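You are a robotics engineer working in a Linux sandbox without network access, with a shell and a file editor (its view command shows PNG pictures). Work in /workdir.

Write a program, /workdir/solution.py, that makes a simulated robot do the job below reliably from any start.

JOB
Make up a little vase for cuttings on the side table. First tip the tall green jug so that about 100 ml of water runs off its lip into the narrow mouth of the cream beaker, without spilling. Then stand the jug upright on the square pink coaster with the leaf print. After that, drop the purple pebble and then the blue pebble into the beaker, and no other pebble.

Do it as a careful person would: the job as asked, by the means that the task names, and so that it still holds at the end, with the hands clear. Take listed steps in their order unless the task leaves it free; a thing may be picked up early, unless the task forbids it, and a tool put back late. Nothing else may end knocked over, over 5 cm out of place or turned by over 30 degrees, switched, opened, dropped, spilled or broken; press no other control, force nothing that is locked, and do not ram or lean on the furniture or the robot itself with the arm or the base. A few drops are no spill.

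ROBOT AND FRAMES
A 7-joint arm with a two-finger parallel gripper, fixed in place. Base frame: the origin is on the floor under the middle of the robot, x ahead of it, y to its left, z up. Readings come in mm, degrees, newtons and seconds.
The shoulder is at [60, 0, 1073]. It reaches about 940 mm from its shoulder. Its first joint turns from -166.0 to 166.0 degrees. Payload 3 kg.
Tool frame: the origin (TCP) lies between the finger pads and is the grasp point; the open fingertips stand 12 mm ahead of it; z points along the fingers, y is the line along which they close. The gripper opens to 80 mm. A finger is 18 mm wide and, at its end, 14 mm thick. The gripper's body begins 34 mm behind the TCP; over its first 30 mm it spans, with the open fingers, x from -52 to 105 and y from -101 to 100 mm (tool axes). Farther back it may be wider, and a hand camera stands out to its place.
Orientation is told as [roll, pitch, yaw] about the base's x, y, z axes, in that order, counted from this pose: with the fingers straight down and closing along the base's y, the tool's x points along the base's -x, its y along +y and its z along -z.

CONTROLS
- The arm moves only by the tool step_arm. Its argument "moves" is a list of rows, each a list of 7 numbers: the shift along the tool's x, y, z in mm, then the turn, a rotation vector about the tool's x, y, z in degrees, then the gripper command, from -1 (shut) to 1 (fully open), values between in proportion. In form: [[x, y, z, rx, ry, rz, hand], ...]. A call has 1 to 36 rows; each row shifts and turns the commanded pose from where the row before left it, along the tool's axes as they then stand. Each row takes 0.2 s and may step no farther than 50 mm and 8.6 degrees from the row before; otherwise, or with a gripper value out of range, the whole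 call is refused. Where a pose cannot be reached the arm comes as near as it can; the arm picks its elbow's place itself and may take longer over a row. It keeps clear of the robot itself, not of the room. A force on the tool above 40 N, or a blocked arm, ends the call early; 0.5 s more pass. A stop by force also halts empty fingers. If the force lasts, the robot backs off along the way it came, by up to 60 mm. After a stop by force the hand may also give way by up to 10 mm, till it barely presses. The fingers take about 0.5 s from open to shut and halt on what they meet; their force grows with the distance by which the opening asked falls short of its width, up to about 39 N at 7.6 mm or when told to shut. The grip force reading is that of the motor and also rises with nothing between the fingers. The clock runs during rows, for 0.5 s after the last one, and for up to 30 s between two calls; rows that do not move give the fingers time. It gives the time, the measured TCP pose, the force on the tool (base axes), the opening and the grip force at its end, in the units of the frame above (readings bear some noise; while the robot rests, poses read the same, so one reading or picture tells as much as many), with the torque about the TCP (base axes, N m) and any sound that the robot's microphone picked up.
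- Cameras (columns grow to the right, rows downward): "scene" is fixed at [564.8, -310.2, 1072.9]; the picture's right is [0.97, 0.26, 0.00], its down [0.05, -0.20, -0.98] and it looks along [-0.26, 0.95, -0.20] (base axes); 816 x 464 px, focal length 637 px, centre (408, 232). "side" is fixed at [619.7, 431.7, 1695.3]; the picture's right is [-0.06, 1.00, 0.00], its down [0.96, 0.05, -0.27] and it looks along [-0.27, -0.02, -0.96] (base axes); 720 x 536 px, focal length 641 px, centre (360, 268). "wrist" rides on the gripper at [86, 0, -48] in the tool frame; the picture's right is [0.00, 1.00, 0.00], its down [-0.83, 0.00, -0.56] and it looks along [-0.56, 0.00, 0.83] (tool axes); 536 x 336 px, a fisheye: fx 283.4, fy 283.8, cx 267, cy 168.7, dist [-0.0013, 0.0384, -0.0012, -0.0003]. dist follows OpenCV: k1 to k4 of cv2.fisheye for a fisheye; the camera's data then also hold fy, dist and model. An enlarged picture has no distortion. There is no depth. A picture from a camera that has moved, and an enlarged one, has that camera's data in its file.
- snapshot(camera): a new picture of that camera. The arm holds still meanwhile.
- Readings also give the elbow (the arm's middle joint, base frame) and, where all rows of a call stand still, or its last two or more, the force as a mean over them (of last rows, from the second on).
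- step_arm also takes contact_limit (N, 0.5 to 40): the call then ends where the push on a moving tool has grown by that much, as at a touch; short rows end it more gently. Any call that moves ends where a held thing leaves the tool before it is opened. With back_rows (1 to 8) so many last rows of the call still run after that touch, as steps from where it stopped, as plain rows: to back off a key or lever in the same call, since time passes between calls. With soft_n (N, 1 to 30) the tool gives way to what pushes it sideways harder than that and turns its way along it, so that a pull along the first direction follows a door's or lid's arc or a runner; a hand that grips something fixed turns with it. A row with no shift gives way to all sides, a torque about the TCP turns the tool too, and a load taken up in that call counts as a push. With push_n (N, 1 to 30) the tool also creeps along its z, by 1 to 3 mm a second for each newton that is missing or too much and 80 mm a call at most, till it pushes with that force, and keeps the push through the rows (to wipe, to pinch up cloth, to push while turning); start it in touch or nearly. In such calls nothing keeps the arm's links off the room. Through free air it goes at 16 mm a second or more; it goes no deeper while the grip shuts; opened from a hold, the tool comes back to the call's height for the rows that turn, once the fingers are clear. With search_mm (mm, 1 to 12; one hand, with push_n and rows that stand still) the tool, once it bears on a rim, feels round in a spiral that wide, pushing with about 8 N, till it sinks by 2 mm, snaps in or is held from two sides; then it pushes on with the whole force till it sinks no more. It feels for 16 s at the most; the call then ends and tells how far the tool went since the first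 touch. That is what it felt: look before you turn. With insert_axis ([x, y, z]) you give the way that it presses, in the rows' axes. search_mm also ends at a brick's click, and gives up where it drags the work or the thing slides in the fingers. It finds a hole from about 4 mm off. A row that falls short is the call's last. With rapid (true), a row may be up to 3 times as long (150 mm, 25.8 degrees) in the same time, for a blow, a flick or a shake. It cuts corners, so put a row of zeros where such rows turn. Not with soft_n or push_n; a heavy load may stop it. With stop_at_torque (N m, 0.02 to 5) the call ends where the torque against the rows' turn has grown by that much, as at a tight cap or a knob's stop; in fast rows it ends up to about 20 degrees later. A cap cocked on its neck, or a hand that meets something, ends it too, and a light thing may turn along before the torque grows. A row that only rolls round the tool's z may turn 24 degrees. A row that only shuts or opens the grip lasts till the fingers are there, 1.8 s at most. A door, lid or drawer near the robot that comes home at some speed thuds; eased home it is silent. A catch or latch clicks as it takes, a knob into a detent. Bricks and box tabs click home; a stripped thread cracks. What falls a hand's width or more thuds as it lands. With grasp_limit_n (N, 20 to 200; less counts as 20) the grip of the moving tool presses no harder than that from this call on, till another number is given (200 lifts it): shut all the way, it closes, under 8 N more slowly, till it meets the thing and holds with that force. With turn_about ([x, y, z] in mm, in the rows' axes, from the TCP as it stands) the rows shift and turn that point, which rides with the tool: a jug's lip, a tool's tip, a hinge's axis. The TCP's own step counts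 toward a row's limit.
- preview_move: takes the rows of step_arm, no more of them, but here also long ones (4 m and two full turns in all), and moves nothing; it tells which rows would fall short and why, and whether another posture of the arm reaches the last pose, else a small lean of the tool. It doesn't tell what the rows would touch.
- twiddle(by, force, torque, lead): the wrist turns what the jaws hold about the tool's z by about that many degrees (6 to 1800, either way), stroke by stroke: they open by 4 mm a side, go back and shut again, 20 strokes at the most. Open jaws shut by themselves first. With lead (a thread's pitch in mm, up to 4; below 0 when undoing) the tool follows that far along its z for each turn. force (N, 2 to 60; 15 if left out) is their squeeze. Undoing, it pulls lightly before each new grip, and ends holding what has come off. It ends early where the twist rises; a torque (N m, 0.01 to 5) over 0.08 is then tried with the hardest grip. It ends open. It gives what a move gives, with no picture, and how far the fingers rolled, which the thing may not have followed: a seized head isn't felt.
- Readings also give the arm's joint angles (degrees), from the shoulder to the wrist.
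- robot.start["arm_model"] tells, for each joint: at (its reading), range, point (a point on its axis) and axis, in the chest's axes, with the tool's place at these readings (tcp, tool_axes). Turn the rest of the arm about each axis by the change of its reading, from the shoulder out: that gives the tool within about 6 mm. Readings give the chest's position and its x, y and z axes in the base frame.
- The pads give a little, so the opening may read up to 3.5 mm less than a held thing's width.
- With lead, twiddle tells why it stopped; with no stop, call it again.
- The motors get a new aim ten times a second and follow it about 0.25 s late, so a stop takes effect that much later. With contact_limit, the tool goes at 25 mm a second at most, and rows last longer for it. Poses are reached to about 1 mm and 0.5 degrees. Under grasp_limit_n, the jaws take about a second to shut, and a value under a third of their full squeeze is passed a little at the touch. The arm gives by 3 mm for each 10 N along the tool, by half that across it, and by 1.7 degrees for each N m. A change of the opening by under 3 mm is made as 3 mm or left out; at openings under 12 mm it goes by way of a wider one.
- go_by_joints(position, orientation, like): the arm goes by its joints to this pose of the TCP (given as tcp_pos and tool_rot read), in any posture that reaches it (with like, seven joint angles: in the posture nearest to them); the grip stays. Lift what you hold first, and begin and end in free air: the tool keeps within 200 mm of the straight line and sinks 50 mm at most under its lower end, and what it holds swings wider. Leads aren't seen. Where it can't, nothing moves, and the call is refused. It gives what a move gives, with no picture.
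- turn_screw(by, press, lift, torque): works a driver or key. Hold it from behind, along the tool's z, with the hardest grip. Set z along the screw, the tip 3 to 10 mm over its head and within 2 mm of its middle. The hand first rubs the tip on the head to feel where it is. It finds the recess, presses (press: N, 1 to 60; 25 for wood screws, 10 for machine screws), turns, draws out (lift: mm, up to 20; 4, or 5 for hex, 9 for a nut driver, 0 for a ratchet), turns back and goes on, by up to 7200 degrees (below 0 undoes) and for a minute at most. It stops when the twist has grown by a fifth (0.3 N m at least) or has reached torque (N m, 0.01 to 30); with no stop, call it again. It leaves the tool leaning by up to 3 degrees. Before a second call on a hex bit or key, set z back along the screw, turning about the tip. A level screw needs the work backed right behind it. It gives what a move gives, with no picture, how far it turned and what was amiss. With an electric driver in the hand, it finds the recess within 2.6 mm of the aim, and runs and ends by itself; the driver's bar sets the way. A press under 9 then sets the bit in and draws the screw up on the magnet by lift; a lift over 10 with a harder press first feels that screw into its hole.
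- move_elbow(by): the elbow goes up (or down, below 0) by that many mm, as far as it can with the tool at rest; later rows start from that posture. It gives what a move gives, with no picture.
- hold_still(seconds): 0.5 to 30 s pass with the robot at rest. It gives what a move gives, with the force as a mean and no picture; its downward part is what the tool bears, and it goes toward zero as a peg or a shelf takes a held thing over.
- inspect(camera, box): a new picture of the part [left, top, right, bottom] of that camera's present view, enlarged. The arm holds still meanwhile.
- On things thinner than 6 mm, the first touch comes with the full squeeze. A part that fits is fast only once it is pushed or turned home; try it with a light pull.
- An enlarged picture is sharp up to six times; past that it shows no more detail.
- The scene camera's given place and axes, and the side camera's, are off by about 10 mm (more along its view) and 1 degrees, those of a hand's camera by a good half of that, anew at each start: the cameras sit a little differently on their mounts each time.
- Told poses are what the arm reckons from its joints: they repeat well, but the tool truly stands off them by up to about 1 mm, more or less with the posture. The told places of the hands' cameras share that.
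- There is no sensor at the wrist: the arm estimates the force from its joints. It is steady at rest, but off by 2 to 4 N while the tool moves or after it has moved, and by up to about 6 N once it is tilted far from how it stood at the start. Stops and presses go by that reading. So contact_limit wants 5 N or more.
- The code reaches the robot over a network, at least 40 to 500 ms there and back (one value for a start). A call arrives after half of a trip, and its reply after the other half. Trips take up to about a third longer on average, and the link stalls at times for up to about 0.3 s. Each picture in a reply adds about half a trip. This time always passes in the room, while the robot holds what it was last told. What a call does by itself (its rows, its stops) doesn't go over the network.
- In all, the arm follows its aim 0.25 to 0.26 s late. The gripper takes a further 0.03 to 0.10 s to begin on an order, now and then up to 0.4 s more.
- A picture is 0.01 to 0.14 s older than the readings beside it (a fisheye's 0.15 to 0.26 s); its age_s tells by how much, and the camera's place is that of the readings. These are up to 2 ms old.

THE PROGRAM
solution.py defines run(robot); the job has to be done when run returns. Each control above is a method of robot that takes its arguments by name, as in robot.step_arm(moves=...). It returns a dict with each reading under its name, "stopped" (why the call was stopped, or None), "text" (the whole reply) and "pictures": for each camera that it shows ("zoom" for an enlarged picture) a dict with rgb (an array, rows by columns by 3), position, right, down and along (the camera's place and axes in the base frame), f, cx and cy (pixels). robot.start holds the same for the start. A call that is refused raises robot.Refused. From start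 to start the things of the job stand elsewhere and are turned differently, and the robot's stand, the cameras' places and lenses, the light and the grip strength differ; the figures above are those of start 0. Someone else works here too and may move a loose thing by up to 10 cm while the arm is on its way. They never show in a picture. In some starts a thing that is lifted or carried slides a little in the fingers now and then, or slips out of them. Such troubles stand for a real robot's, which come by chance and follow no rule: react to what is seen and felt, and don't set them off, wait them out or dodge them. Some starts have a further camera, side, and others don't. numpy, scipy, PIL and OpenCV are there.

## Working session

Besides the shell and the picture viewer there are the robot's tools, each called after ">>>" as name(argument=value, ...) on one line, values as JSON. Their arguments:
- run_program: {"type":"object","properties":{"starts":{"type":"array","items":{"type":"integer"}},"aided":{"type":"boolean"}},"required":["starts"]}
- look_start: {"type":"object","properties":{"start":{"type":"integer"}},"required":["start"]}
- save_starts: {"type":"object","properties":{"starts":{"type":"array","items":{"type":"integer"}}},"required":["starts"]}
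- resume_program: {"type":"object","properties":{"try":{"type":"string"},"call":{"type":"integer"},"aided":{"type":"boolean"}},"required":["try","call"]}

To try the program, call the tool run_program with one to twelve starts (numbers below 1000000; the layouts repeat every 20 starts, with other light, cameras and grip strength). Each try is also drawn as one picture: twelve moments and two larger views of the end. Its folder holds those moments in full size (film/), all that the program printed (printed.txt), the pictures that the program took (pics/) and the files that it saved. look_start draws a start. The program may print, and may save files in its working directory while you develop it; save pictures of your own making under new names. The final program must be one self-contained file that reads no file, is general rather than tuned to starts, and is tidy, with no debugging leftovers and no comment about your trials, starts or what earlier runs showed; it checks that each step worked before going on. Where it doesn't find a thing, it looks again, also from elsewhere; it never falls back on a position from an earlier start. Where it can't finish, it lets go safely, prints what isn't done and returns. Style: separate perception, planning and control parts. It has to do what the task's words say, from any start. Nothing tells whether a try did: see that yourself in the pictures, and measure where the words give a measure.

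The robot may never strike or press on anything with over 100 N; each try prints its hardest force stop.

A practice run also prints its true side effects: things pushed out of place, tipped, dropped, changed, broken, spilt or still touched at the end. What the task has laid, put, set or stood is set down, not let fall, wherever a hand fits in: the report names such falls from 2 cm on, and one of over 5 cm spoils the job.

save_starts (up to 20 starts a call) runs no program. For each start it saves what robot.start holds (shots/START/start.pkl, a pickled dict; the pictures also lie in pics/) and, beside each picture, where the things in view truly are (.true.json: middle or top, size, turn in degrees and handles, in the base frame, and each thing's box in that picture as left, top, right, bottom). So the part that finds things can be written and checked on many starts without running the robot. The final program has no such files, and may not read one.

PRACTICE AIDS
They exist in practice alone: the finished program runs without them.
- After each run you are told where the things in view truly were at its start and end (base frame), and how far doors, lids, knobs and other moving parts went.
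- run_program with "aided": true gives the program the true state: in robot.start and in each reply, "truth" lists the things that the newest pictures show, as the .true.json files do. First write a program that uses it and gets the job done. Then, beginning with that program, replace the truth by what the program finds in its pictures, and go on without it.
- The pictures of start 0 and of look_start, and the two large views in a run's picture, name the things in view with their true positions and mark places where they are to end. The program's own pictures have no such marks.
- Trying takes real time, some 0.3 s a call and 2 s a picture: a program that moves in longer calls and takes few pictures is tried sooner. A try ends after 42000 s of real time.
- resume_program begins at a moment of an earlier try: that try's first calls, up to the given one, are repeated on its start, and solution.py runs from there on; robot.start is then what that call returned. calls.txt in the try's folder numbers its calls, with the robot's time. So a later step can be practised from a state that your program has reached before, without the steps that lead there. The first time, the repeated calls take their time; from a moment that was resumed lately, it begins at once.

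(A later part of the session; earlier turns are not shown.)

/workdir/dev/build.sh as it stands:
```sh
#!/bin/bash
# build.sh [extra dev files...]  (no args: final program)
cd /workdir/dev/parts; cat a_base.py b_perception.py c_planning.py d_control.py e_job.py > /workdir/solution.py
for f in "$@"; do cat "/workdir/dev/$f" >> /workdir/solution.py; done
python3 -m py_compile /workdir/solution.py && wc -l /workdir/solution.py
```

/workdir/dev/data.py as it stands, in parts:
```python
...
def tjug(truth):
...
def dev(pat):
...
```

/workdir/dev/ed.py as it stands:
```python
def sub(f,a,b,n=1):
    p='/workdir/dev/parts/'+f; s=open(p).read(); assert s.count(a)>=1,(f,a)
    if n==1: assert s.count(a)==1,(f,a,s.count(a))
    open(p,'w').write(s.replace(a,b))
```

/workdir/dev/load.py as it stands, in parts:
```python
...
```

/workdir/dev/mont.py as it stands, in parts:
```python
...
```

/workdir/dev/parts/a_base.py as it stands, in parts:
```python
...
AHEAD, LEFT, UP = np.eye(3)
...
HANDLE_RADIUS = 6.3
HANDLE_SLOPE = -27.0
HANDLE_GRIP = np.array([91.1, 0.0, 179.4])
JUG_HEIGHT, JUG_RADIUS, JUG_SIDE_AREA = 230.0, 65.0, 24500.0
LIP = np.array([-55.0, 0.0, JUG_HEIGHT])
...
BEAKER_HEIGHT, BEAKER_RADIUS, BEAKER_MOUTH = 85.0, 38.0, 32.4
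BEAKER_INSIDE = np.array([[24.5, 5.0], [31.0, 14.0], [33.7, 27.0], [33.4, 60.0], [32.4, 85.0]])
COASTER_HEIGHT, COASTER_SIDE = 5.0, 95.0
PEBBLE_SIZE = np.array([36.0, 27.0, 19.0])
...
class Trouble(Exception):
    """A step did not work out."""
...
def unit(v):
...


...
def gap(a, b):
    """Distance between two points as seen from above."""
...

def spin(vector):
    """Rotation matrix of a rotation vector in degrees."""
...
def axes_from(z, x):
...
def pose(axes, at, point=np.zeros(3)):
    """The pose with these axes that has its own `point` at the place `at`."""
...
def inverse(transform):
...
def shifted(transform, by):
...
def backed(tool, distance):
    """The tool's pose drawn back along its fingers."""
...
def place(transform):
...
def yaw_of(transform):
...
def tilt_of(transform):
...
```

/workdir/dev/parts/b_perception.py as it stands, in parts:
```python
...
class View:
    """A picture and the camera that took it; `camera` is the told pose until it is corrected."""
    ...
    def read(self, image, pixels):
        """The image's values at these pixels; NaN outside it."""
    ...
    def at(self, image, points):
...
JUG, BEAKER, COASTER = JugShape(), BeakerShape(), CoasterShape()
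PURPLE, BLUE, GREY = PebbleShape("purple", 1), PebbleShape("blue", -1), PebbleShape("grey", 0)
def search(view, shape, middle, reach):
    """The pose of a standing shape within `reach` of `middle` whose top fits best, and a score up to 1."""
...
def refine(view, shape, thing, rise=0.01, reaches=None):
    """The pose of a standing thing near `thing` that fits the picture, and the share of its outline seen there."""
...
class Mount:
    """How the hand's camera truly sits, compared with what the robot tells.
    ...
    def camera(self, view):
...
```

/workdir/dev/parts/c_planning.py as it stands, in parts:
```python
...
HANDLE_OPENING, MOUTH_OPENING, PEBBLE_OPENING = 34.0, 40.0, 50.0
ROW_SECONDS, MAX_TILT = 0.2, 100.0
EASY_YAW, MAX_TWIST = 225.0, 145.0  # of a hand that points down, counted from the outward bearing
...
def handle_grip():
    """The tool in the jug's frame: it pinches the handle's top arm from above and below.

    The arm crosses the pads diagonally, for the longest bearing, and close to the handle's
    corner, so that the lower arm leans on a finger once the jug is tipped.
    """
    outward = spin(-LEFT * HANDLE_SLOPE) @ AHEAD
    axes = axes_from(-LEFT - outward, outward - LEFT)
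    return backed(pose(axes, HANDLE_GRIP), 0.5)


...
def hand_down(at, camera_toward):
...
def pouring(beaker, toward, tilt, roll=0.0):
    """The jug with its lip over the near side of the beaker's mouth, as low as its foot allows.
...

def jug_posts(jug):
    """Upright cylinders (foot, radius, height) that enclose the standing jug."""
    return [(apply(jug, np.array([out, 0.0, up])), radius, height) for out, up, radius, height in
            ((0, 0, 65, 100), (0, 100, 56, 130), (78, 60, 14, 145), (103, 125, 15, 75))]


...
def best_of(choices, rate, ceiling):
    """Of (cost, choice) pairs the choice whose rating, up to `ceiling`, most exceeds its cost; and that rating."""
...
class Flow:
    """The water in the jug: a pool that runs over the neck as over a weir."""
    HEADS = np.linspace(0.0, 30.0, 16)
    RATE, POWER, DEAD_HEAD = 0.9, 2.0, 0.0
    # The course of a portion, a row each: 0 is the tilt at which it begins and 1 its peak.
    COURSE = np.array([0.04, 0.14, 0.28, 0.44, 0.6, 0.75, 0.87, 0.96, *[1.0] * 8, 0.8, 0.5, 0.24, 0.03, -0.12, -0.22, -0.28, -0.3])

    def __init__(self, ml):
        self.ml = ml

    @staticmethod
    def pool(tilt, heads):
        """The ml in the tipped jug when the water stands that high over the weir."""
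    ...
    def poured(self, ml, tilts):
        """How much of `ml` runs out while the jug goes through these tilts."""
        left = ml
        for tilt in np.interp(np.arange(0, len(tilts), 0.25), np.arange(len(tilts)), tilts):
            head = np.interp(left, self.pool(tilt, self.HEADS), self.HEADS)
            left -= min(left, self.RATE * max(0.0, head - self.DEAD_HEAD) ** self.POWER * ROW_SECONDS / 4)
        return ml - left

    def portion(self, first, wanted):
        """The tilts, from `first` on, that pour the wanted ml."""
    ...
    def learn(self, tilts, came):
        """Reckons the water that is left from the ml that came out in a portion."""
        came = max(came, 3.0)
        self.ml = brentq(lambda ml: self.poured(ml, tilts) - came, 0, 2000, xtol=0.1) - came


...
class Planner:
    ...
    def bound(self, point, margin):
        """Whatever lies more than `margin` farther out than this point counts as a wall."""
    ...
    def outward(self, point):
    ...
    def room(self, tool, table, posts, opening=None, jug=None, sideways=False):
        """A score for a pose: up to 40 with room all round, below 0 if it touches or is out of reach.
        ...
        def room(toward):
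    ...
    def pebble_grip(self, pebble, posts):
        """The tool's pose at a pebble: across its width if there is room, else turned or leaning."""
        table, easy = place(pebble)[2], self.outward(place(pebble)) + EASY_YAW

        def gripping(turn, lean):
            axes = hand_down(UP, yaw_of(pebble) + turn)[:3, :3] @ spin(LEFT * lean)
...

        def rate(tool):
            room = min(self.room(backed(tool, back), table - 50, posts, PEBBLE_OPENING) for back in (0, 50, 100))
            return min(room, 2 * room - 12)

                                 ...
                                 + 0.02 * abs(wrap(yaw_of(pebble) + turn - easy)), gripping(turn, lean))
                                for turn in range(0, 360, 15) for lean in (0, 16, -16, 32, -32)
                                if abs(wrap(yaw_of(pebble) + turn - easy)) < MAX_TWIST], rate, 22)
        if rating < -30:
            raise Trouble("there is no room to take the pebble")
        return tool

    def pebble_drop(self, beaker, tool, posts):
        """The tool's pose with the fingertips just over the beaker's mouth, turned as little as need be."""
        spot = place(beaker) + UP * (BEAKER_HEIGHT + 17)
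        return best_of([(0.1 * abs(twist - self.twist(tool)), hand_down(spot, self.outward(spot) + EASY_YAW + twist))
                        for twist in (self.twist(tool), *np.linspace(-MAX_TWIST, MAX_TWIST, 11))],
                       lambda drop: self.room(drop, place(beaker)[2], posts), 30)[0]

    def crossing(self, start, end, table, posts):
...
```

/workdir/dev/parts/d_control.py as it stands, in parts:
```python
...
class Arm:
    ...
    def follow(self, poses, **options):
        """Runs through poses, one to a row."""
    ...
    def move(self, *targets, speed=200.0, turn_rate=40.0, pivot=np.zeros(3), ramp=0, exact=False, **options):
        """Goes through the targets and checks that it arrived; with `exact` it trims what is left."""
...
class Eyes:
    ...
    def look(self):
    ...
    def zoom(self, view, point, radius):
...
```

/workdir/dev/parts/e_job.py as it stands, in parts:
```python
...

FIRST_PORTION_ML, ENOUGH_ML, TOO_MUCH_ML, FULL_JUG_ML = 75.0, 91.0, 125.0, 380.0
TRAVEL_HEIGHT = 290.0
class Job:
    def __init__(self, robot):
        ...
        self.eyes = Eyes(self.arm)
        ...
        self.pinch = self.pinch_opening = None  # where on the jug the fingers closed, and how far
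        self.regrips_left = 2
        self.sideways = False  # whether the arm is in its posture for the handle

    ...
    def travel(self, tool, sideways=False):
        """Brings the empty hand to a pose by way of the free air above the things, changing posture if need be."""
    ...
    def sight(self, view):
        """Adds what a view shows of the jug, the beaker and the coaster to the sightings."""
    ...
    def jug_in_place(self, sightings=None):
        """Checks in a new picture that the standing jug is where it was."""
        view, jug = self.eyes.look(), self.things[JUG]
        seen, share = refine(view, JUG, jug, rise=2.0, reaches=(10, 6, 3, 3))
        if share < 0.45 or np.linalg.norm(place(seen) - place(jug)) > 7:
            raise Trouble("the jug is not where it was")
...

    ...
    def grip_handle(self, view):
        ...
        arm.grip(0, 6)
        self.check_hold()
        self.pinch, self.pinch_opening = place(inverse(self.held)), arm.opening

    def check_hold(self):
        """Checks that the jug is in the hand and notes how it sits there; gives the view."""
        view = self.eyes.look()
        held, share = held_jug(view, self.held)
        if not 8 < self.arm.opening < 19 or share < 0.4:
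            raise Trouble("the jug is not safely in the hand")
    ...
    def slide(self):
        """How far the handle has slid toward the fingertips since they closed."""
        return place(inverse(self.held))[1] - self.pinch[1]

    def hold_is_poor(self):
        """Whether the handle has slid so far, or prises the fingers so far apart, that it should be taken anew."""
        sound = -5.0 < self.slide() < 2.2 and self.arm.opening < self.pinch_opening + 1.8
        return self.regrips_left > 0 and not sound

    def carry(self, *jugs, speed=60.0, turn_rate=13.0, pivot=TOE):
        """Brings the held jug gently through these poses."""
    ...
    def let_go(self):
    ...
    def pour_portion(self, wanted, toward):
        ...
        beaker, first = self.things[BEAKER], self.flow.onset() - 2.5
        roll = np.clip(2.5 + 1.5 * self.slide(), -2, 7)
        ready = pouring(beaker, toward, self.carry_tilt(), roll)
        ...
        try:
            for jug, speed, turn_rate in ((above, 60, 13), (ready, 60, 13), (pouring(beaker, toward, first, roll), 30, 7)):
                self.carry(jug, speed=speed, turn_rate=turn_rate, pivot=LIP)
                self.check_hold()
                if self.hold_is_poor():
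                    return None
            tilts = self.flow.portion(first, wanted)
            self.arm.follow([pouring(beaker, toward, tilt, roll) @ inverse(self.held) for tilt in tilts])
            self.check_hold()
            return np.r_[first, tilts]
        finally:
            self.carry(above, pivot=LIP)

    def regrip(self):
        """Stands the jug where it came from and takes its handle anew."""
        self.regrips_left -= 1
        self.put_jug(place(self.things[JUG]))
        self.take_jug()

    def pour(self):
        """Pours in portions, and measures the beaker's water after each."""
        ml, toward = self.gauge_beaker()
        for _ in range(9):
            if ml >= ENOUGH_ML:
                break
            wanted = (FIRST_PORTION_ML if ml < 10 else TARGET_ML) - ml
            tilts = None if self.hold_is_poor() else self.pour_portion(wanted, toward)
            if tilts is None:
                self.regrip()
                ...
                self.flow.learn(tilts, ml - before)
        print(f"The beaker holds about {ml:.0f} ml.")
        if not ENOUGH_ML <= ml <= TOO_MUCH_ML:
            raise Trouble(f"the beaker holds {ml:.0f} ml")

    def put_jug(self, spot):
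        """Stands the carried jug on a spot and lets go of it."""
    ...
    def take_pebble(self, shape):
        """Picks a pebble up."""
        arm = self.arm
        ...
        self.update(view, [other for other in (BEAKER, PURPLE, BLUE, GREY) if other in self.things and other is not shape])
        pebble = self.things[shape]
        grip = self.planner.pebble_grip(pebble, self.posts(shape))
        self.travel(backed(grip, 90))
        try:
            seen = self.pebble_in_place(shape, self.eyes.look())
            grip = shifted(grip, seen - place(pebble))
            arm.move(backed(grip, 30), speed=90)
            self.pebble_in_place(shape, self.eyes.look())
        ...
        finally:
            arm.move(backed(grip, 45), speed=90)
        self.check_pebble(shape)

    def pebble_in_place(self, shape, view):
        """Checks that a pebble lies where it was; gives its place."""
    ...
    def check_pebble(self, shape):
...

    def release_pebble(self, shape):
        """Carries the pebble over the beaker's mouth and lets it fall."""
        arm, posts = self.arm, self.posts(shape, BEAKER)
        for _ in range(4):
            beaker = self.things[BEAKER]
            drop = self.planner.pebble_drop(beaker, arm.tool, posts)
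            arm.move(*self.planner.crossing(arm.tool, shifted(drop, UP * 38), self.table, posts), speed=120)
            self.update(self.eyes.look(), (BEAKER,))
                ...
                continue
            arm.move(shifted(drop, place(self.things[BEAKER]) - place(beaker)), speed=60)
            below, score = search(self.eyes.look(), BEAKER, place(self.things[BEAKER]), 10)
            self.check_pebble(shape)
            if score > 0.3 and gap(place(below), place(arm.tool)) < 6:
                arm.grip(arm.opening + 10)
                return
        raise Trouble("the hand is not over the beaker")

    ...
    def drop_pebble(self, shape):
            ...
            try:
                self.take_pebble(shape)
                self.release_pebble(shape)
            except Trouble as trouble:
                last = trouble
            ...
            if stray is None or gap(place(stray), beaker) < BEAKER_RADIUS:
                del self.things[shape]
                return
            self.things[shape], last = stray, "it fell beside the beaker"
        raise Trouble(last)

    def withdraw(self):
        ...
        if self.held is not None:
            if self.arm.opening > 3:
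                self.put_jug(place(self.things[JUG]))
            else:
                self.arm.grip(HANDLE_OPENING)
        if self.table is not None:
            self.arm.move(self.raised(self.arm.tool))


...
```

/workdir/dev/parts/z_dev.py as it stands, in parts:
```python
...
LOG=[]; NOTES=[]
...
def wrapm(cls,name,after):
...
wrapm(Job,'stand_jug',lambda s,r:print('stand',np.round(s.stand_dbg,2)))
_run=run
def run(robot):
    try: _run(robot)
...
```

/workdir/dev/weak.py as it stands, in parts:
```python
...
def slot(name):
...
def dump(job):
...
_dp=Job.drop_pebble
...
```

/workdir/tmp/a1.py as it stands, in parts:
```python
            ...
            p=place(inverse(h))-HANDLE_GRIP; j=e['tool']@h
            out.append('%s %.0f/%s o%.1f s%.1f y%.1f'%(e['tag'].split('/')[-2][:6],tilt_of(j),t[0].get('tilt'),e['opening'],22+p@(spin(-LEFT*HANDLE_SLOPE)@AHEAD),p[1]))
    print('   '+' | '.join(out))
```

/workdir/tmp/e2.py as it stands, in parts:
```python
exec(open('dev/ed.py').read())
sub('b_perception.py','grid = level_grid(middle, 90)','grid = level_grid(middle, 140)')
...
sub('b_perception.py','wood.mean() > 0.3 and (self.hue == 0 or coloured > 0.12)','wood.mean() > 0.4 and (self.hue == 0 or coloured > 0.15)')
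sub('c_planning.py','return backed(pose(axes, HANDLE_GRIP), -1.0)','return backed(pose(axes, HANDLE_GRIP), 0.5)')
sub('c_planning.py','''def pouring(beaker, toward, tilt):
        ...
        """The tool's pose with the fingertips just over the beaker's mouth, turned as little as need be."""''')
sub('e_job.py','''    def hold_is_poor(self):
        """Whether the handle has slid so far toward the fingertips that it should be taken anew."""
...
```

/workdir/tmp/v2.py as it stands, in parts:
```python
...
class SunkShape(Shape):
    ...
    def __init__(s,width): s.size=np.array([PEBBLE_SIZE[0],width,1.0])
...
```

```bash
cd /workdir; cat > tmp/c2.py <<'EOF'
exec(open('dev/load.py').read())
from scipy.optimize import least_squares
import itertools
rows=pickle.load(open('tmp/rows.pkl','rb'))
runs=[list(g) for _,g in itertools.groupby(rows,key=lambda r:(r['run'],r['s']))]
CAL=float(sys.argv[1]) if len(sys.argv)>1 else 7
tv=lambda ml:max(0,ml-CAL)
TG=np.arange(76,100.1,0.5); HE=np.linspace(0,30,31); PO=np.array([Flow.pool(t,HE) for t in TG])
def poured(ml,tilts,rate,power,dead):
    left=ml
    for t in np.interp(np.arange(0,len(tilts),0.25),np.arange(len(tilts)),tilts):
        x=(t-TG[0])*2; i=int(x); p=PO[i]+(PO[i+1]-PO[i])*(x-i)
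        left-=min(left,rate*max(0,np.interp(left,p,HE)-dead)**power*0.05)
    return ml-left
def errs(rate,power,dead,g,k,off=0,use=False):
    f,l=[],[]
    for run in runs:
        ml=run[0]['fill']+off
        for j,r in enumerate(run):
            came=tv(r['after'])-tv(r['before']); P=lambda ml,d:poured(ml,r['tilts']+d,rate,power,dead)
            (l if j else f).append(came-P(ml,k*r['d1']*use))
            inf=brentq(lambda m:P(m,k*r['d1'])-max(came,3),0,900,xtol=.05)
            ml=ml+g*(inf-ml)-came
    return np.array(f),np.array(l)
def show(*a,**k):
    f,l=errs(*a,**k); print(np.round(a,2).tolist(),k,'first %.1f+-%.1f later %.1f+-%.1f'%(f.mean(),f.std(),l.mean(),l.std()),np.round(l).astype(int))
for g in (0,0.3,0.6,1):
    for k in (0,1): show(0.9,2,0,g,k)
for use in (False,True):
  r=least_squares(lambda x:np.hstack([*errs(np.exp(x[0]),x[1],0,x[2],x[3],x[4],use),[3*(x[1]-2),2*(x[3]-1),x[4]/5]]),[0,2,0.4,1,0],diff_step=0.03,x_scale=[.3,.3,.3,.3,10]); x=r.x
  show(np.exp(x[0]),x[1],0,x[2],x[3],x[4],use=use)
EOF
python3 tmp/c2.py
```

```text
[0.9, 2.0, 0.0, 0.0, 0.0] {} first -4.7+-15.8 later -0.1+-6.9 [-11   9  -4  13 -11  -4  -4  -6   4  -5   3   8  -4  -4  -4   9   2   6]
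[0.9, 2.0, 0.0, 0.0, 1.0] {} first -4.7+-15.8 later -0.1+-6.9 [-11   9  -4  13 -11  -4  -4  -6   4  -5   3   8  -4  -4  -4   9   2   6]
[0.9, 2.0, 0.0, 0.3, 0.0] {} first -4.7+-15.8 later 3.3+-7.5 [-11  13   2  12  -5  -2   0  -2   6  -5   2   9  -4   2   3   9  12  18]
[0.9, 2.0, 0.0, 0.3, 1.0] {} first -4.7+-15.8 later 1.7+-5.8 [-10   7  -2  12  -5  -1   3  -2   5  -5   3   7  -4   0  -1   7   2  12]
[0.9, 2.0, 0.0, 0.6, 0.0] {} first -4.7+-15.8 later 6.6+-9.6 [-11  17   7  11   1   1   3   3   7  -6   2  10  -4   7  10   8  22  30]
[0.9, 2.0, 0.0, 0.6, 1.0] {} first -4.7+-15.8 later 3.4+-5.9 [-8  5 -1 10  1  2 10  3  5 -5  4  6 -3  3  3  6  2 19]
[0.9, 2.0, 0.0, 1.0, 0.0] {} first -4.7+-15.8 later 10.8+-13.3 [-11  22  14  10   9   4   8   9   9  -8   2  11  -5  14  18   8  34  46]
[0.9, 2.0, 0.0, 1.0, 1.0] {} first -4.7+-15.8 later 5.5+-7.7 [-7 -1  1  8  9  6 18  8  6 -5  4  4 -3  7  8  4  3 27]
[3.42, 1.31, 0.0, 0.27, 2.27, -13.08] {'use': False} first -0.2+-15.8 later 0.3+-5.4 [-10  -1  -5  11  -3  -1   6  -2   3  -4   3   3  -4  -2  -2   5  -4  11]
[0.62, 2.08, 0.0, 0.36, 1.06, 6.47] {'use': True} first -0.2+-11.5 later 1.1+-5.8 [  5   3  -5  -1  -4   0   4  -3   3   3   0   3   4 -10  -8   6   4  16]
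```

```bash
cd /workdir; cat > tmp/a3.py <<'EOF'
exec(open('dev/load.py').read())
OUT=spin(-LEFT*HANDLE_SLOPE)@AHEAD
for s,(L,N) in dev(sys.argv[1]).items():
    out=[]; p0=None; last=None
    for i,e in enumerate(L[:-1]):
        if 'check_hold' in e['tag'] and L[i+1]['held'] is not None:
            h=L[i+1]['held']; p=place(inverse(h))
            if 'grip_handle' in e['tag']: p0=p; o0=e['opening']; out.append('|G(%.1f,%.1f,o%.1f)'%(22+(p-HANDLE_GRIP)@OUT,p[1],o0)); last=np.zeros(3); continue
            d=np.array([(p-p0)@OUT,(p-p0)[1],2*(e['opening']-o0)])
            if np.abs(d-last).max()>1.5: out.append('%s%d:%.0f,%.0f,%.1f'%(e['tag'].split('/')[-2][:3],tilt_of(e['tool']@h),d[0],d[1],d[2]/2)); last=d
    print(s,*out)
EOF
python3 tmp/a3.py '032*'; cut -c1-220 runs/032_start36/printed.txt
```

```text
0 |G(23.0,0.8,o12.0) tak30:1,-8,0.0 pee70:1,-6,0.6 |G(22.2,1.0,o12.0) pee74:1,-1,0.8 put28:1,-1,0.0
1 |G(23.3,0.5,o11.9) pee72:-2,0,0.3 pou73:-2,-1,0.7
15 |G(22.7,0.2,o11.8) pou81:2,-1,0.7
23 |G(23.8,0.1,o12.0) pee72:2,2,0.2 pou73:5,-0,0.2 pou80:7,-1,0.2 pee74:3,0,0.2 pee74:6,1,0.2
24 |G(22.5,0.1,o12.0) pee70:1,0,1.0 pou73:3,0,1.0 pou80:0,-1,1.2 put31:2,-0,0.0 |G(21.5,0.4,o12.0) pou72:1,-1,1.2 pou83:2,-2,1.2 put30:1,-2,0.0
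27 |G(19.9,-0.3,o12.1) pee71:2,0,0.4 pou73:-0,-0,0.4 pou80:-1,-2,1.6 pou83:-2,-0,1.6 pee74:1,-0,1.2 put30:-1,-0,0.0
29 |G(21.0,1.1,o12.0) tak29:-0,-3,0.0 pee73:4,-1,0.2 put28:8,-4,0.0
31 |G(21.9,0.3,o12.0) pou84:-1,-1,1.2 pee75:0,-1,0.7
32 |G(22.9,0.7,o12.2) pou79:-1,-2,0.3
33 |G(22.4,1.1,o11.9) tak30:2,-0,0.0 pou72:-0,-1,1.2 pou77:0,-3,2.1 put31:1,-2,0.0 |G(22.6,0.4,o12.1)
36 |G(23.5,0.4,o12.1) tak14:-3,0,-0.3 pou73:-2,-1,0.6 pou79:-1,-2,1.8 put32:-3,-1,-0.3 |G(24.1,1.1,o11.8) pee68:6,0,0.9 pou69:10,0,2.1
38 |G(22.3,0.7,o11.8) pou72:4,-1,0.5 pou78:2,-2,1.6 put30:2,-2,0.0 |G(20.0,0.5,o11.8) tak14:2,-0,0.0 pou73:3,-0,0.5
fill 218 [10.7   0.09 25.05  0.09] z 689.9 ['pi', 'cr', 'gr', 'pu', 'bl', 'gr']
lvl 0 15.8 0.01; REGRIP [-0.9 -2.4  0.7]; lvl 0 28.6 0.00; STOP pour/pour_portion/carry/move/follow/drive 205.3 stopped in row 5: the held thing left the tool; the commanded pose is now the measured one
trouble@ pour/pour_portion/carry/move/follow/drive 205 stopped in row 5: the held thing left the tool; the commanded pose is 
Stopped, because stopped in row 5: the held thing left the tool; the commanded pose is now the measured one. Not done: pour about 100 ml into the beaker; stand the jug on the coaster; drop the purple pebble into the beak
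trouble@ withdraw/put_jug/check_hold 213 the jug is not safely in the hand
The hand could not withdraw: the jug is not safely in the hand.
t 212.6 F 28.5
```

```bash
cd /workdir; cat > tmp/g1.py <<'EOF'
exec(open('dev/load.py').read())
import collections
n=0; ev=collections.defaultdict(list)
for pat in ('025*','026*','031*','032*'):
  for s,(L,N) in dev(pat).items():
    n+=1; last={}
    for e in L:
        if 'dump' in e['tag']: break
        for t in e['truth'] or []:
            k=t['name']
            if 'pebble' in k or 'table' in k: continue
            if 'jug' in k and (e['held'] is not None or 'put' in e['tag'] or 'stand' in e['tag']): last.pop(k,None); continue
            c=tjug([t])[0] if 'jug' in k else np.array(t['centre'],float)
            if k in last and gap(c,last[k])>8: ev[k].append((pat,s,e['tag'][-30:],round(gap(c,last[k]))))
            last[k]=c
print(n,dict(ev))
EOF
python3 tmp/g1.py; grep -l "not where it was" runs/03[12]*/printed.txt runs/02[56]*/printed.txt | wc -l; grep -h "pebble is not where\|left the tool" runs/03[12]*/printed.txt runs/02[56]*/printed.txt | grep trouble | cut -c1-130
```

```text
37 {}
6
trouble@ pour/pour_portion/follow/drive 97 stopped in row 20: the held thing left the tool; the commanded pose is
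trouble@ drop_pebble/take_pebble/pebble_in_place 210 the purple pebble is not where it was
trouble@ drop_pebble/take_pebble/pebble_in_place 188 the purple pebble is not where it was
trouble@ drop_pebble/release_pebble/move/follow/drive 214 stopped in row 4: the held thing left the tool; the commanded pose is 
trouble@ drop_pebble/release_pebble/move/follow/drive 238 stopped in row 7: the held thing left the tool; the commanded pose is 
trouble@ drop_pebble/take_pebble/pebble_in_place 215 the purple pebble is not where it was
trouble@ _drop/drop_pebble/take_pebble/pebble_in_place 207 the purple pebble is not where it was
trouble@ _drop/drop_pebble/release_pebble/move/follow/drive 231 stopped in row 5: the held thing left the tool; the commanded pose
trouble@ pour/pour_portion/carry/move/follow/drive 205 stopped in row 5: the held thing left the tool; the commanded pose is 
trouble@ _dry/carry/move/follow/drive 75 stopped in row 4: the held thing left the tool; the commanded pose is 
trouble@ drop_pebble/take_pebble/pebble_in_place 150 the purple pebble is not where it was
```

```bash
cd /workdir; cat > tmp/ed1.py <<'EOF'
exec(open('dev/ed.py').read())
sub('a_base.py','[[24.5, 5.0], [31.0, 14.0]','[[26.7, 8.0], [31.0, 14.0]')
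sub('a_base.py','HANDLE_SLOPE = -27.0\n','HANDLE_ARM = np.array([0.891, 0.0, -0.454])  # the direction of its top arm\n')
sub('c_planning.py','''    outward = spin(-LEFT * HANDLE_SLOPE) @ AHEAD
    axes = axes_from(-LEFT - outward, outward - LEFT)
    return backed(pose(axes, HANDLE_GRIP), 0.5)''','''    return backed(pose(axes_from(-LEFT - HANDLE_ARM, HANDLE_ARM - LEFT), HANDLE_GRIP), 0.5)''')
sub('c_planning.py','RATE, POWER, DEAD_HEAD = 0.9, 2.0, 0.0','RATE = 0.8  # ml a second for each square mm of head over the weir\n    TRUST = 0.35  # the share of a portion\'s error that is put down to the jug\'s fill')
sub('c_planning.py','self.RATE * max(0.0, head - self.DEAD_HEAD) ** self.POWER * ROW_SECONDS / 4','self.RATE * head ** 2 * ROW_SECONDS / 4')
sub('c_planning.py','''        came = max(came, 3.0)
        self.ml = brentq(lambda ml: self.poured(ml, tilts) - came, 0, 2000, xtol=0.1) - came''','''        implied = brentq(lambda ml: self.poured(ml, tilts) - max(came, 1.0), 0, 2000, xtol=0.1)
        self.ml += (self.TRUST if came > 3 or self.poured(self.ml, tilts) < 30 else 1.0) * (implied - self.ml) - came''')
sub('c_planning.py','self.room(backed(tool, back), table - 50, posts, PEBBLE_OPENING)','self.room(backed(tool, back), table, posts, PEBBLE_OPENING)')
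sub('c_planning.py','for lean in (0, 16, -16, 32, -32)','for lean in (0, 16, -16, 24, 32, 45)')
sub('c_planning.py','if rating < -30:','if rating < -36:')
sub('c_planning.py','''    def pebble_drop(self, beaker, tool, posts):
        """The tool's pose with the fingertips just over the beaker's mouth, turned as little as need be."""
        spot = place(beaker) + UP * (BEAKER_HEIGHT + 17)
        return best_of([(0.1 * abs(twist - self.twist(tool)), hand_down(spot, self.outward(spot) + EASY_YAW + twist))
                        for twist in (self.twist(tool), *np.linspace(-MAX_TWIST, MAX_TWIST, 11))],
                       lambda drop: self.room(drop, place(beaker)[2], posts), 30)[0]
''','''    def pebble_drop(self, spot, grip, pebble, posts):
        """The tool's pose that holds a pebble level, as it lay, just over the beaker's rim above a spot on the table."""
        def holding(twist):
            turn = self.outward(spot) + EASY_YAW + twist - yaw_of(grip)
            return pose(spin(UP * turn), spot + UP * (BEAKER_HEIGHT + 1.5), place(pebble)) @ grip

        return best_of([(0.1 * abs(twist - self.twist(grip)), holding(twist))
                        for twist in (self.twist(grip), *np.linspace(-MAX_TWIST, MAX_TWIST, 11))],
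                       lambda drop: self.room(drop, spot[2], posts), 30)[0]
''')
sub('e_job.py','''        if share < 0.45 or np.linalg.norm(place(seen) - place(jug)) > 7:''','''        shift, sight = place(seen) - place(jug), unit(place(jug) + UP * JUG_HEIGHT * 0.7 - place(view.camera))
        if share < 0.45 or np.linalg.norm(shift - 0.55 * sight * (shift @ sight)) > 6:''')
sub('e_job.py','''        """Checks in a new picture that the standing jug is where it was."""''','''        """Checks in a new picture that the standing jug is where it was, less strictly along the line of sight."""''')
sub('e_job.py','self.regrips_left = 2','self.regrips_left = 3')
sub('e_job.py','''        """How far the handle has slid toward the fingertips since they closed."""
        return place(inverse(self.held))[1] - self.pinch[1]
''','''        """How far the fingers have slid, since they closed, along the handle's arm and off it toward their tips."""
        shift = place(inverse(self.held)) - self.pinch
        return shift @ HANDLE_ARM, shift @ LEFT
''')
sub('e_job.py','''        sound = -5.0 < self.slide() < 2.2 and self.arm.opening < self.pinch_opening + 1.8''','''        along, off = self.slide()
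        sound = along < 5.0 and -5.0 < off < 2.2 and self.arm.opening < self.pinch_opening + 1.8''')
sub('e_job.py','1.5 * self.slide()','1.5 * self.slide()[1]')
sub('e_job.py','''        try:
            for jug, speed, turn_rate in ((above, 60, 13), (ready, 60, 13), (pouring(beaker, toward, first, roll), 30, 7)):
                self.carry(jug, speed=speed, turn_rate=turn_rate, pivot=LIP)
                self.check_hold()
                if self.hold_is_poor():
                    return None
            tilts = self.flow.portion(first, wanted)
            self.arm.follow([pouring(beaker, toward, tilt, roll) @ inverse(self.held) for tilt in tilts])
            self.check_hold()
            return np.r_[first, tilts]
        finally:
            self.carry(above, pivot=LIP)
''','''        self.carry(above, pivot=LIP)
        self.check_hold()
        if self.hold_is_poor():
            return None
        try:
            for jug, speed, turn_rate in ((ready, 60, 13), (pouring(beaker, toward, first, roll), 30, 7)):
                self.carry(jug, speed=speed, turn_rate=turn_rate, pivot=LIP)
                self.check_hold()
                if self.hold_is_poor():
                    return None
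            tilts = self.flow.portion(first, wanted)
            self.arm.follow([pouring(beaker, toward, tilt, roll) @ inverse(self.held) for tilt in tilts])
            self.check_hold()
            return np.r_[first, tilts] + tilt_of(self.arm.tool @ self.held) - tilts[-1]
        finally:
            self.carry(above, pivot=LIP)
''')
sub('e_job.py','FIRST_PORTION_ML, ENOUGH_ML, TOO_MUCH_ML, FULL_JUG_ML = 75.0, 91.0, 125.0, 380.0','FIRST_PORTION_ML, ENOUGH_ML, TOO_MUCH_ML, FULL_JUG_ML = 72.0, 90.0, 120.0, 380.0')
sub('e_job.py','''        print(f"The beaker holds about {ml:.0f} ml.")
        if not ENOUGH_ML <= ml <= TOO_MUCH_ML:
            raise Trouble(f"the beaker holds {ml:.0f} ml")
''','''        if ml < ENOUGH_ML:
            raise Trouble(f"only {ml:.0f} ml have run into the beaker")
        print(f"The beaker holds about {ml:.0f} ml" + (", which is more than was asked." if ml > TOO_MUCH_ML else "."))
''')
sub('e_job.py','''        """Picks a pebble up."""''','''        """Picks a pebble up; gives the tool's pose at which it took it."""''')
sub('e_job.py','''        pebble = self.things[shape]
        grip = self.planner.pebble_grip(pebble, self.posts(shape))
        self.travel(backed(grip, 90))
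        try:
            seen = self.pebble_in_place(shape, self.eyes.look())
            grip = shifted(grip, seen - place(pebble))
''','''        pebble = self.things[shape]
        grip = self.planner.pebble_grip(pebble, self.posts(shape))
        self.travel(backed(grip, 90))
        try:
            shift = self.pebble_in_place(shape, self.eyes.look()) - place(pebble)
            self.things[shape], grip = shifted(pebble, shift), shifted(grip, shift)
''')
sub('e_job.py','''            arm.move(backed(grip, 45), speed=90)
        self.check_pebble(shape)
''','''            arm.move(backed(grip, 45), speed=90)
        self.check_pebble(shape)
        return grip
''')
sub('e_job.py','''    def release_pebble(self, shape):
        """Carries the pebble over the beaker's mouth and lets it fall."""
        arm, posts = self.arm, self.posts(shape, BEAKER)
        for _ in range(4):
            beaker = self.things[BEAKER]
            drop = self.planner.pebble_drop(beaker, arm.tool, posts)
''','''    def release_pebble(self, shape, grip):
        """Carries the pebble over the beaker's mouth and lets it fall."""
        arm, posts = self.arm, self.posts(shape, BEAKER)
        for _ in range(4):
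            beaker = self.things[BEAKER]
            drop = self.planner.pebble_drop(place(beaker) + self.aim, grip, self.things[shape], posts)
''')
sub('e_job.py','''            arm.move(shifted(drop, place(self.things[BEAKER]) - place(beaker)), speed=60)
            below, score = search(self.eyes.look(), BEAKER, place(self.things[BEAKER]), 10)
            self.check_pebble(shape)
            if score > 0.3 and gap(place(below), place(arm.tool)) < 6:
                arm.grip(arm.opening + 10)
''','''            arm.move(shifted(drop, place(self.things[BEAKER]) - place(beaker)), speed=60, exact=True)
            below, score = search(self.eyes.look(), BEAKER, place(self.things[BEAKER]), 10)
            self.check_pebble(shape)
            if score > 0.3 and gap(place(below), place(self.things[BEAKER])) < 6:
                arm.grip(arm.opening + 10)
''')
sub('e_job.py','''                self.take_pebble(shape)
                self.release_pebble(shape)
''','''                self.release_pebble(shape, self.take_pebble(shape))
''')
sub('e_job.py','''                del self.things[shape]
                return
''','''                del self.things[shape]
                self.aim = drop_aim(sunk_pebble(self.eyes.zoom(view, beaker + UP * 70, 50), self.things[BEAKER]))
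                return
''')
sub('e_job.py','''        self.sideways = False  # whether''','''        self.aim = np.zeros(3)  # where a pebble is to fall, from the beaker's middle
        self.sideways = False  # whether''')
sub('e_job.py','''            if self.arm.opening > 3:
                self.put_jug(place(self.things[JUG]))
            else:
                self.arm.grip(HANDLE_OPENING)
''','''            try:
                self.check_hold()
                self.put_jug(place(self.things[JUG]))
            except Trouble:
                with suppress(Trouble):
                    self.arm.move(shifted(self.arm.tool, UP * (self.table + 120 - place(self.arm.tool)[2])), contact_limit=8)
                self.let_go()
''')
sub('c_planning.py','''def jug_posts(jug):''','''def drop_aim(sunk):
    """Where to let a pebble fall, from the beaker's middle, when one lies there already.

    It is to land squarely on one that lies flat: a glancing blow would fling it against the wall,
    and the jolt would spill the water.
    """
    if sunk is None or not sunk[1]:
        return np.zeros(3)
    return sunk[0] * 11 / max(11.0, np.linalg.norm(sunk[0]))


def jug_posts(jug):''')
open('/workdir/dev/parts/b_perception.py','a').write('''
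def sunk_pebble(view, beaker):
    """From an enlarged view into the beaker: where a pebble lies, from its middle, and whether it lies flat; or None."""
    beaker, share = refine(view, BEAKER, beaker, reaches=(14, 8, 5))
    steps = np.arange(-45.0, 45.1, 0.5)
    offsets = steps[:, None, None] * LEFT + steps[None, :, None] * AHEAD
    light, tint = (np.nan_to_num(view.at(cv2.GaussianBlur(image, (0, 0), 1.0), place(beaker) + UP * 14 + offsets))
                   for image in (np.log(view.light + 8), view.redness + view.blueness))
    inside = np.linalg.norm(offsets, axis=-1) < 33
    glint = cv2.GaussianBlur(np.clip((light - cv2.medianBlur(light.astype(np.float32), 5)) / 0.03, 0, 1) * inside, (0, 0), 1.2)
    best = 0.0, None
    for width in (PEBBLE_SIZE[1], PEBBLE_SIZE[2] + 1):
        for yaw in range(0, 180, 10):
            size = np.linalg.norm(offsets[42:-42, 42:-42] @ spin(UP * yaw) / [PEBBLE_SIZE[0] / 2, width / 2, 1], axis=-1)
            edge, core, halo = (part / part.sum() for part in (np.abs(size - 1) < 0.04, size < 0.9, np.abs(size - 1.2) < 0.1))
            score = cv2.filter2D(glint, -1, edge) + 2 * cv2.filter2D(tint, -1, core - halo)
            score *= np.linalg.norm(offsets, axis=-1) < 22
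            if score.max() > best[0]:
                best = score.max(), (offsets.reshape(-1, 3)[score.argmax()], width == PEBBLE_SIZE[1])
    sunk_pebble.dbg = share, best
    return best[1] if share > 0.5 and best[0] > 0.15 else None

''')
EOF
python3 tmp/ed1.py; python3 - <<'EOF'
import numpy as np
from scipy.spatial.transform import Rotation as R
print(R.from_rotvec(np.radians([0,27,0])).as_matrix()@[1,0,0])
EOF
grep -n HANDLE_SLOPE dev/parts/*.py tmp/a1.py tmp/a3.py | cut -c1-80; sed -i 's/OUT=spin(-LEFT\*HANDLE_SLOPE)@AHEAD/OUT=HANDLE_ARM/' tmp/a3.py; sed -i 's/(spin(-LEFT\*HANDLE_SLOPE)@AHEAD)/HANDLE_ARM/' tmp/a1.py
cat > tmp/v3.py <<'EOF'
exec(open('dev/load.py').read())
import time
Z=pickle.load(open('runs/046_start24/z.pkl','rb')); L,N=dev('032_start24')[24]; e=L[-1]
for p,t,tr in Z:
    v=View(p,t,e['cast']); v.camera=Mount(**e['mount']).camera(v); t0=time.time()
    print(sunk_pebble(v,e['things']['cream beaker']),sunk_pebble.dbg[0],sunk_pebble.dbg[1][0],time.time()-t0)
EOF
python3 tmp/v3.py
```

```text
[ 0.89100652  0.         -0.4539905 ]
tmp/a1.py:14:            out.append('%s %.0f/%s o%.1f s%.1f y%.1f'%(e['tag'].spl
tmp/a3.py:2:OUT=spin(-LEFT*HANDLE_SLOPE)@AHEAD
(array([1. , 9.5, 0. ]), np.True_) 0.9833333333333333 0.62098444 0.28935670852661133
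(array([1. , 9.5, 0. ]), np.True_) 0.95 0.58839667 0.25683021545410156
(array([ 2., 10.,  0.]), np.True_) 0.9 0.525481 0.27039265632629395
```

```bash
cd /workdir; cat > dev/res.py <<'EOF'
import __main__
G=Job.__init__.__globals__
k=slot('rslot'); dx,dy,mode=eval(open('/workdir/dev/resvar.txt').read())[k]
e=[x for x in pickle.load(open('/workdir/runs/032_start24/dev.pkl','rb'))[0] if x['t']<259][-1]
job=Job(robot); job.eyes.mount=Mount(**e['mount']); job.eyes.cast=e['cast']; job.arm.command=2*34/80-1
job.things={s:e['things'][s.name] for s in (JUG,BEAKER,COASTER,PURPLE,BLUE,GREY) if s.name in e['things']}
job.table=place(job.things[BEAKER])[2]; job.planner.bound(place(job.things[COASTER]),60)
def ins(tr): return ' '.join('%d,%d,%d/%d'%(*(np.array(t['centre'])-[413,498,690]),t.get('tilt') or 0) for t in tr if 'pebble' in t['name'] and gap(t['centre'],[413,498])<36)
job.aim=np.array([dx,dy,0.]); _dp(job,PURPLE); s=sunk_pebble.dbg[1]
print((dx,dy,mode),'rel',ins(LOG[-3]['truth']),'>',ins(LOG[-1]['truth']),'seen',s[1][0][:2],int(s[1][1]),end=' ')
if mode=='top': job.aim=s[1][0]*11/max(11,np.linalg.norm(s[1][0]))
if mode=='mid': job.aim=np.zeros(3)
_dp(job,BLUE); print('rel',ins(LOG[-3]['truth']),'>',ins(LOG[-1]['truth']))
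pickle.dump(([x for x in LOG if 'zoom' in x['tag']],[]),open('dev.pkl','wb'))
EOF
echo "[(0,0,'auto'),(3,0,'auto'),(0,3,'auto'),(-3,0,'auto'),(0,-3,'auto'),(4,4,'auto'),(-4,4,'auto'),(-4,-4,'auto'),(4,-4,'auto'),(7,0,'auto'),(0,7,'auto'),(-7,0,'auto')]" > dev/resvar.txt; rm -rf tmp/rslot*; dev/build.sh parts/z_dev.py weak.py
```

```text
1670 /workdir/solution.py
```

>>> resume_program(try="032_start24", call=164, aided=true)

```text
start 24: the program ran to its end; ended at 321 s after 46 calls; force stops 0; side effects: none; picture: runs/047_start24/film.png
truly, at the start (base frame, mm): enamel jug middle [468.0, 284.0, 805.0], turned -41.0 degrees; stoneware beaker middle [413.0, 498.0, 732.0], turned -135.0 degrees; printed coaster middle [595.0, 467.0, 692.0], turned 24.0 degrees; polished pebble middle [393.0, 406.0, 699.0], turned 7.0 degrees; polished pebble middle [266.0, 361.0, 699.0], turned 39.0 degrees
truly, at the end (base frame, mm): enamel jug middle [585.0, 442.0, 810.0], turned 159.0 degrees; stoneware beaker middle [413.0, 498.0, 732.0], turned -135.0 degrees; printed coaster middle [595.0, 468.0, 692.0], turned 24.0 degrees; polished pebble middle [414.0, 502.0, 703.0], turned 29.0 degrees; polished pebble middle [415.0, 481.0, 711.0], turned 12.0 degrees; polished pebble middle [438.0, 580.0, 699.0], turned -135.0 degrees; side table middle [467.0, 424.0, 347.0], turned -135.0 degrees
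(0, 0, 'auto') rel -1,2,97/0 > 1,4,13/0 seen [1.5 4.5] 1 rel 1,4,13/0 0,4,96/0 > 1,4,13/0 2,-17,21/56
```

>>> resume_program(try="032_start24", call=164, aided=true)

```text
start 24: the program ran to its end; ended at 321 s after 46 calls; force stops 0; side effects: none; picture: runs/048_start24/film.png
truly, at the start (base frame, mm): enamel jug middle [468.0, 284.0, 805.0], turned -41.0 degrees; stoneware beaker middle [413.0, 498.0, 732.0], turned -135.0 degrees; printed coaster middle [595.0, 467.0, 692.0], turned 24.0 degrees; polished pebble middle [393.0, 406.0, 699.0], turned 7.0 degrees; polished pebble middle [266.0, 361.0, 699.0], turned 39.0 degrees
truly, at the end (base frame, mm): enamel jug middle [585.0, 442.0, 810.0], turned 159.0 degrees; stoneware beaker middle [413.0, 498.0, 732.0], turned -135.0 degrees; polished pebble middle [411.0, 512.0, 711.0], turned -103.0 degrees; polished pebble middle [422.0, 490.0, 708.0], turned 9.0 degrees; polished pebble middle [438.0, 580.0, 699.0], turned -135.0 degrees; side table middle [467.0, 424.0, 347.0], turned -135.0 degrees
(3, 0, 'auto') rel 4,2,96/0 > 15,6,20/111 seen [16.  6.] 1 rel 15,6,20/111 10,3,96/0 > -2,14,21/48 9,-8,18/82
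```

>>> resume_program(try="032_start24", call=164, aided=true)

```text
start 24: the program ran to its end; ended at 322 s after 47 calls; force stops 0; side effects: none; picture: runs/049_start24/film.png
truly, at the start (base frame, mm): enamel jug middle [468.0, 284.0, 805.0], turned -41.0 degrees; stoneware beaker middle [413.0, 498.0, 732.0], turned -135.0 degrees; printed coaster middle [595.0, 467.0, 692.0], turned 24.0 degrees; polished pebble middle [393.0, 406.0, 699.0], turned 7.0 degrees; polished pebble middle [266.0, 361.0, 699.0], turned 39.0 degrees
truly, at the end (base frame, mm): enamel jug middle [585.0, 442.0, 810.0], turned 159.0 degrees; stoneware beaker middle [413.0, 498.0, 732.0], turned -135.0 degrees; polished pebble middle [409.0, 514.0, 706.0], turned 13.0 degrees; polished pebble middle [417.0, 482.0, 706.0], turned 5.0 degrees; polished pebble middle [438.0, 580.0, 699.0], turned -135.0 degrees; side table middle [467.0, 424.0, 347.0], turned -135.0 degrees
(0, 3, 'auto') rel 0,5,97/0 > -4,16,16/81 seen [-3.5 15.5] 0 rel -4,16,16/81 -1,-1,96/0 > -4,16,16/81 4,-16,16/120
```

>>> resume_program(try="032_start24", call=164, aided=true)

```text
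start 24: the program ran to its end; ended at 321 s after 46 calls; force stops 0; side effects: none; picture: runs/050_start24/film.png
truly, at the start (base frame, mm): enamel jug middle [468.0, 284.0, 805.0], turned -41.0 degrees; stoneware beaker middle [413.0, 498.0, 732.0], turned -135.0 degrees; printed coaster middle [595.0, 467.0, 692.0], turned 24.0 degrees; polished pebble middle [393.0, 406.0, 699.0], turned 7.0 degrees; polished pebble middle [266.0, 361.0, 699.0], turned 39.0 degrees
truly, at the end (base frame, mm): enamel jug middle [585.0, 442.0, 810.0], turned 159.0 degrees; stoneware beaker middle [413.0, 498.0, 732.0], turned -135.0 degrees; polished pebble middle [426.0, 488.0, 709.0], turned 90.0 degrees; polished pebble middle [411.0, 510.0, 706.0], turned 41.0 degrees; polished pebble middle [438.0, 580.0, 699.0], turned -135.0 degrees; side table middle [467.0, 424.0, 347.0], turned -135.0 degrees
(-3, 0, 'auto') rel -1,4,96/4 > 13,-10,19/109 seen [14. -9.] 0 rel 13,-10,19/109 -1,0,96/0 > 13,-10,19/110 -2,12,16/83
```

>>> resume_program(try="032_start24", call=164, aided=true)

```text
start 24: the program ran to its end; ended at 321 s after 46 calls; force stops 0; side effects: none; picture: runs/051_start24/film.png
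truly, at the start (base frame, mm): enamel jug middle [468.0, 284.0, 805.0], turned -41.0 degrees; stoneware beaker middle [413.0, 498.0, 732.0], turned -135.0 degrees; printed coaster middle [595.0, 467.0, 692.0], turned 24.0 degrees; polished pebble middle [393.0, 406.0, 699.0], turned 7.0 degrees; polished pebble middle [266.0, 361.0, 699.0], turned 39.0 degrees
truly, at the end (base frame, mm): enamel jug middle [585.0, 442.0, 810.0], turned 159.0 degrees; stoneware beaker middle [413.0, 498.0, 732.0], turned -135.0 degrees; polished pebble middle [413.0, 488.0, 703.0], turned 44.0 degrees; polished pebble middle [401.0, 509.0, 707.0], turned 40.0 degrees; polished pebble middle [438.0, 580.0, 699.0], turned -135.0 degrees; side table middle [467.0, 424.0, 347.0], turned -135.0 degrees
(0, -3, 'auto') rel -1,-2,96/1 > -1,-8,13/0 seen [-0.5 -7.5] 1 rel -1,-8,13/0 -2,-8,95/1 > 0,-10,13/0 -12,11,17/65
```

>>> resume_program(try="032_start24", call=164, aided=true)

```text
start 24: the program ran to its end; ended at 320 s after 46 calls; force stops 0; side effects: none; picture: runs/052_start24/film.png
truly, at the start (base frame, mm): enamel jug middle [468.0, 284.0, 805.0], turned -41.0 degrees; stoneware beaker middle [413.0, 498.0, 732.0], turned -135.0 degrees; printed coaster middle [595.0, 467.0, 692.0], turned 24.0 degrees; polished pebble middle [393.0, 406.0, 699.0], turned 7.0 degrees; polished pebble middle [266.0, 361.0, 699.0], turned 39.0 degrees
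truly, at the end (base frame, mm): enamel jug middle [585.0, 442.0, 810.0], turned 159.0 degrees; stoneware beaker middle [413.0, 498.0, 732.0], turned -135.0 degrees; polished pebble middle [409.0, 489.0, 704.0], turned 28.0 degrees; polished pebble middle [425.0, 504.0, 715.0], turned 2.0 degrees; polished pebble middle [438.0, 580.0, 699.0], turned -135.0 degrees; side table middle [467.0, 424.0, 347.0], turned -135.0 degrees
(4, 4, 'auto') rel 3,5,96/0 > -7,-9,17/20 seen [-6.5 -9. ] 1 rel -7,-9,17/20 -7,-9,96/0 > -4,-9,14/0 12,6,25/44
```

>>> resume_program(try="032_start24", call=164, aided=true)

```text
start 24: the program ran to its end; ended at 320 s after 46 calls; force stops 0; side effects: none; picture: runs/053_start24/film.png
truly, at the start (base frame, mm): enamel jug middle [468.0, 284.0, 805.0], turned -41.0 degrees; stoneware beaker middle [413.0, 498.0, 732.0], turned -135.0 degrees; printed coaster middle [595.0, 467.0, 692.0], turned 24.0 degrees; polished pebble middle [393.0, 406.0, 699.0], turned 7.0 degrees; polished pebble middle [266.0, 361.0, 699.0], turned 39.0 degrees
truly, at the end (base frame, mm): enamel jug middle [585.0, 442.0, 810.0], turned 159.0 degrees; stoneware beaker middle [413.0, 498.0, 732.0], turned -135.0 degrees; polished pebble middle [413.0, 499.0, 703.0], turned 24.0 degrees; polished pebble middle [398.0, 500.0, 719.0], turned 36.0 degrees; polished pebble middle [438.0, 580.0, 699.0], turned -135.0 degrees; side table middle [467.0, 424.0, 347.0], turned -135.0 degrees
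(-4, 4, 'auto') rel -5,5,97/0 > 0,2,13/0 seen [0.5 2. ] 1 rel 0,2,13/0 -1,1,96/0 > 0,1,13/0 -15,2,29/33
```

```bash
cd /workdir; cat > tmp/ed2.py <<'EOF'
exec(open('dev/ed.py').read())
sub('c_planning.py','''    if sunk is None or not sunk[1]:
        return np.zeros(3)
    return sunk[0] * 11 / max(11.0, np.linalg.norm(sunk[0]))
''','''    offset, flat = sunk or (np.zeros(3), False)
    distance = np.linalg.norm(offset)
    return offset * 11 / max(11.0, distance) if flat and distance < 14 else np.zeros(3)
''')
sub('z_dev.py',"_run=run\n","""def _sunk(s,r,shape):
    tr=LOG[-1]['truth'] or []; b=place(s.things[BEAKER])
    print('sunk',[(np.round(np.array(t['centre'])-b).astype(int).tolist(),t.get('tilt')) for t in tr if 'pebble' in t['name'] and gap(t['centre'],b)<36] if shape is PURPLE else '',np.round(s.aim[:2]) if shape is PURPLE else '',end='; ')
wrapm(Job,'drop_pebble',_sunk)
_run=run
""")
EOF
python3 tmp/ed2.py; dev/build.sh parts/z_dev.py
```

```text
1635 /workdir/solution.py
```

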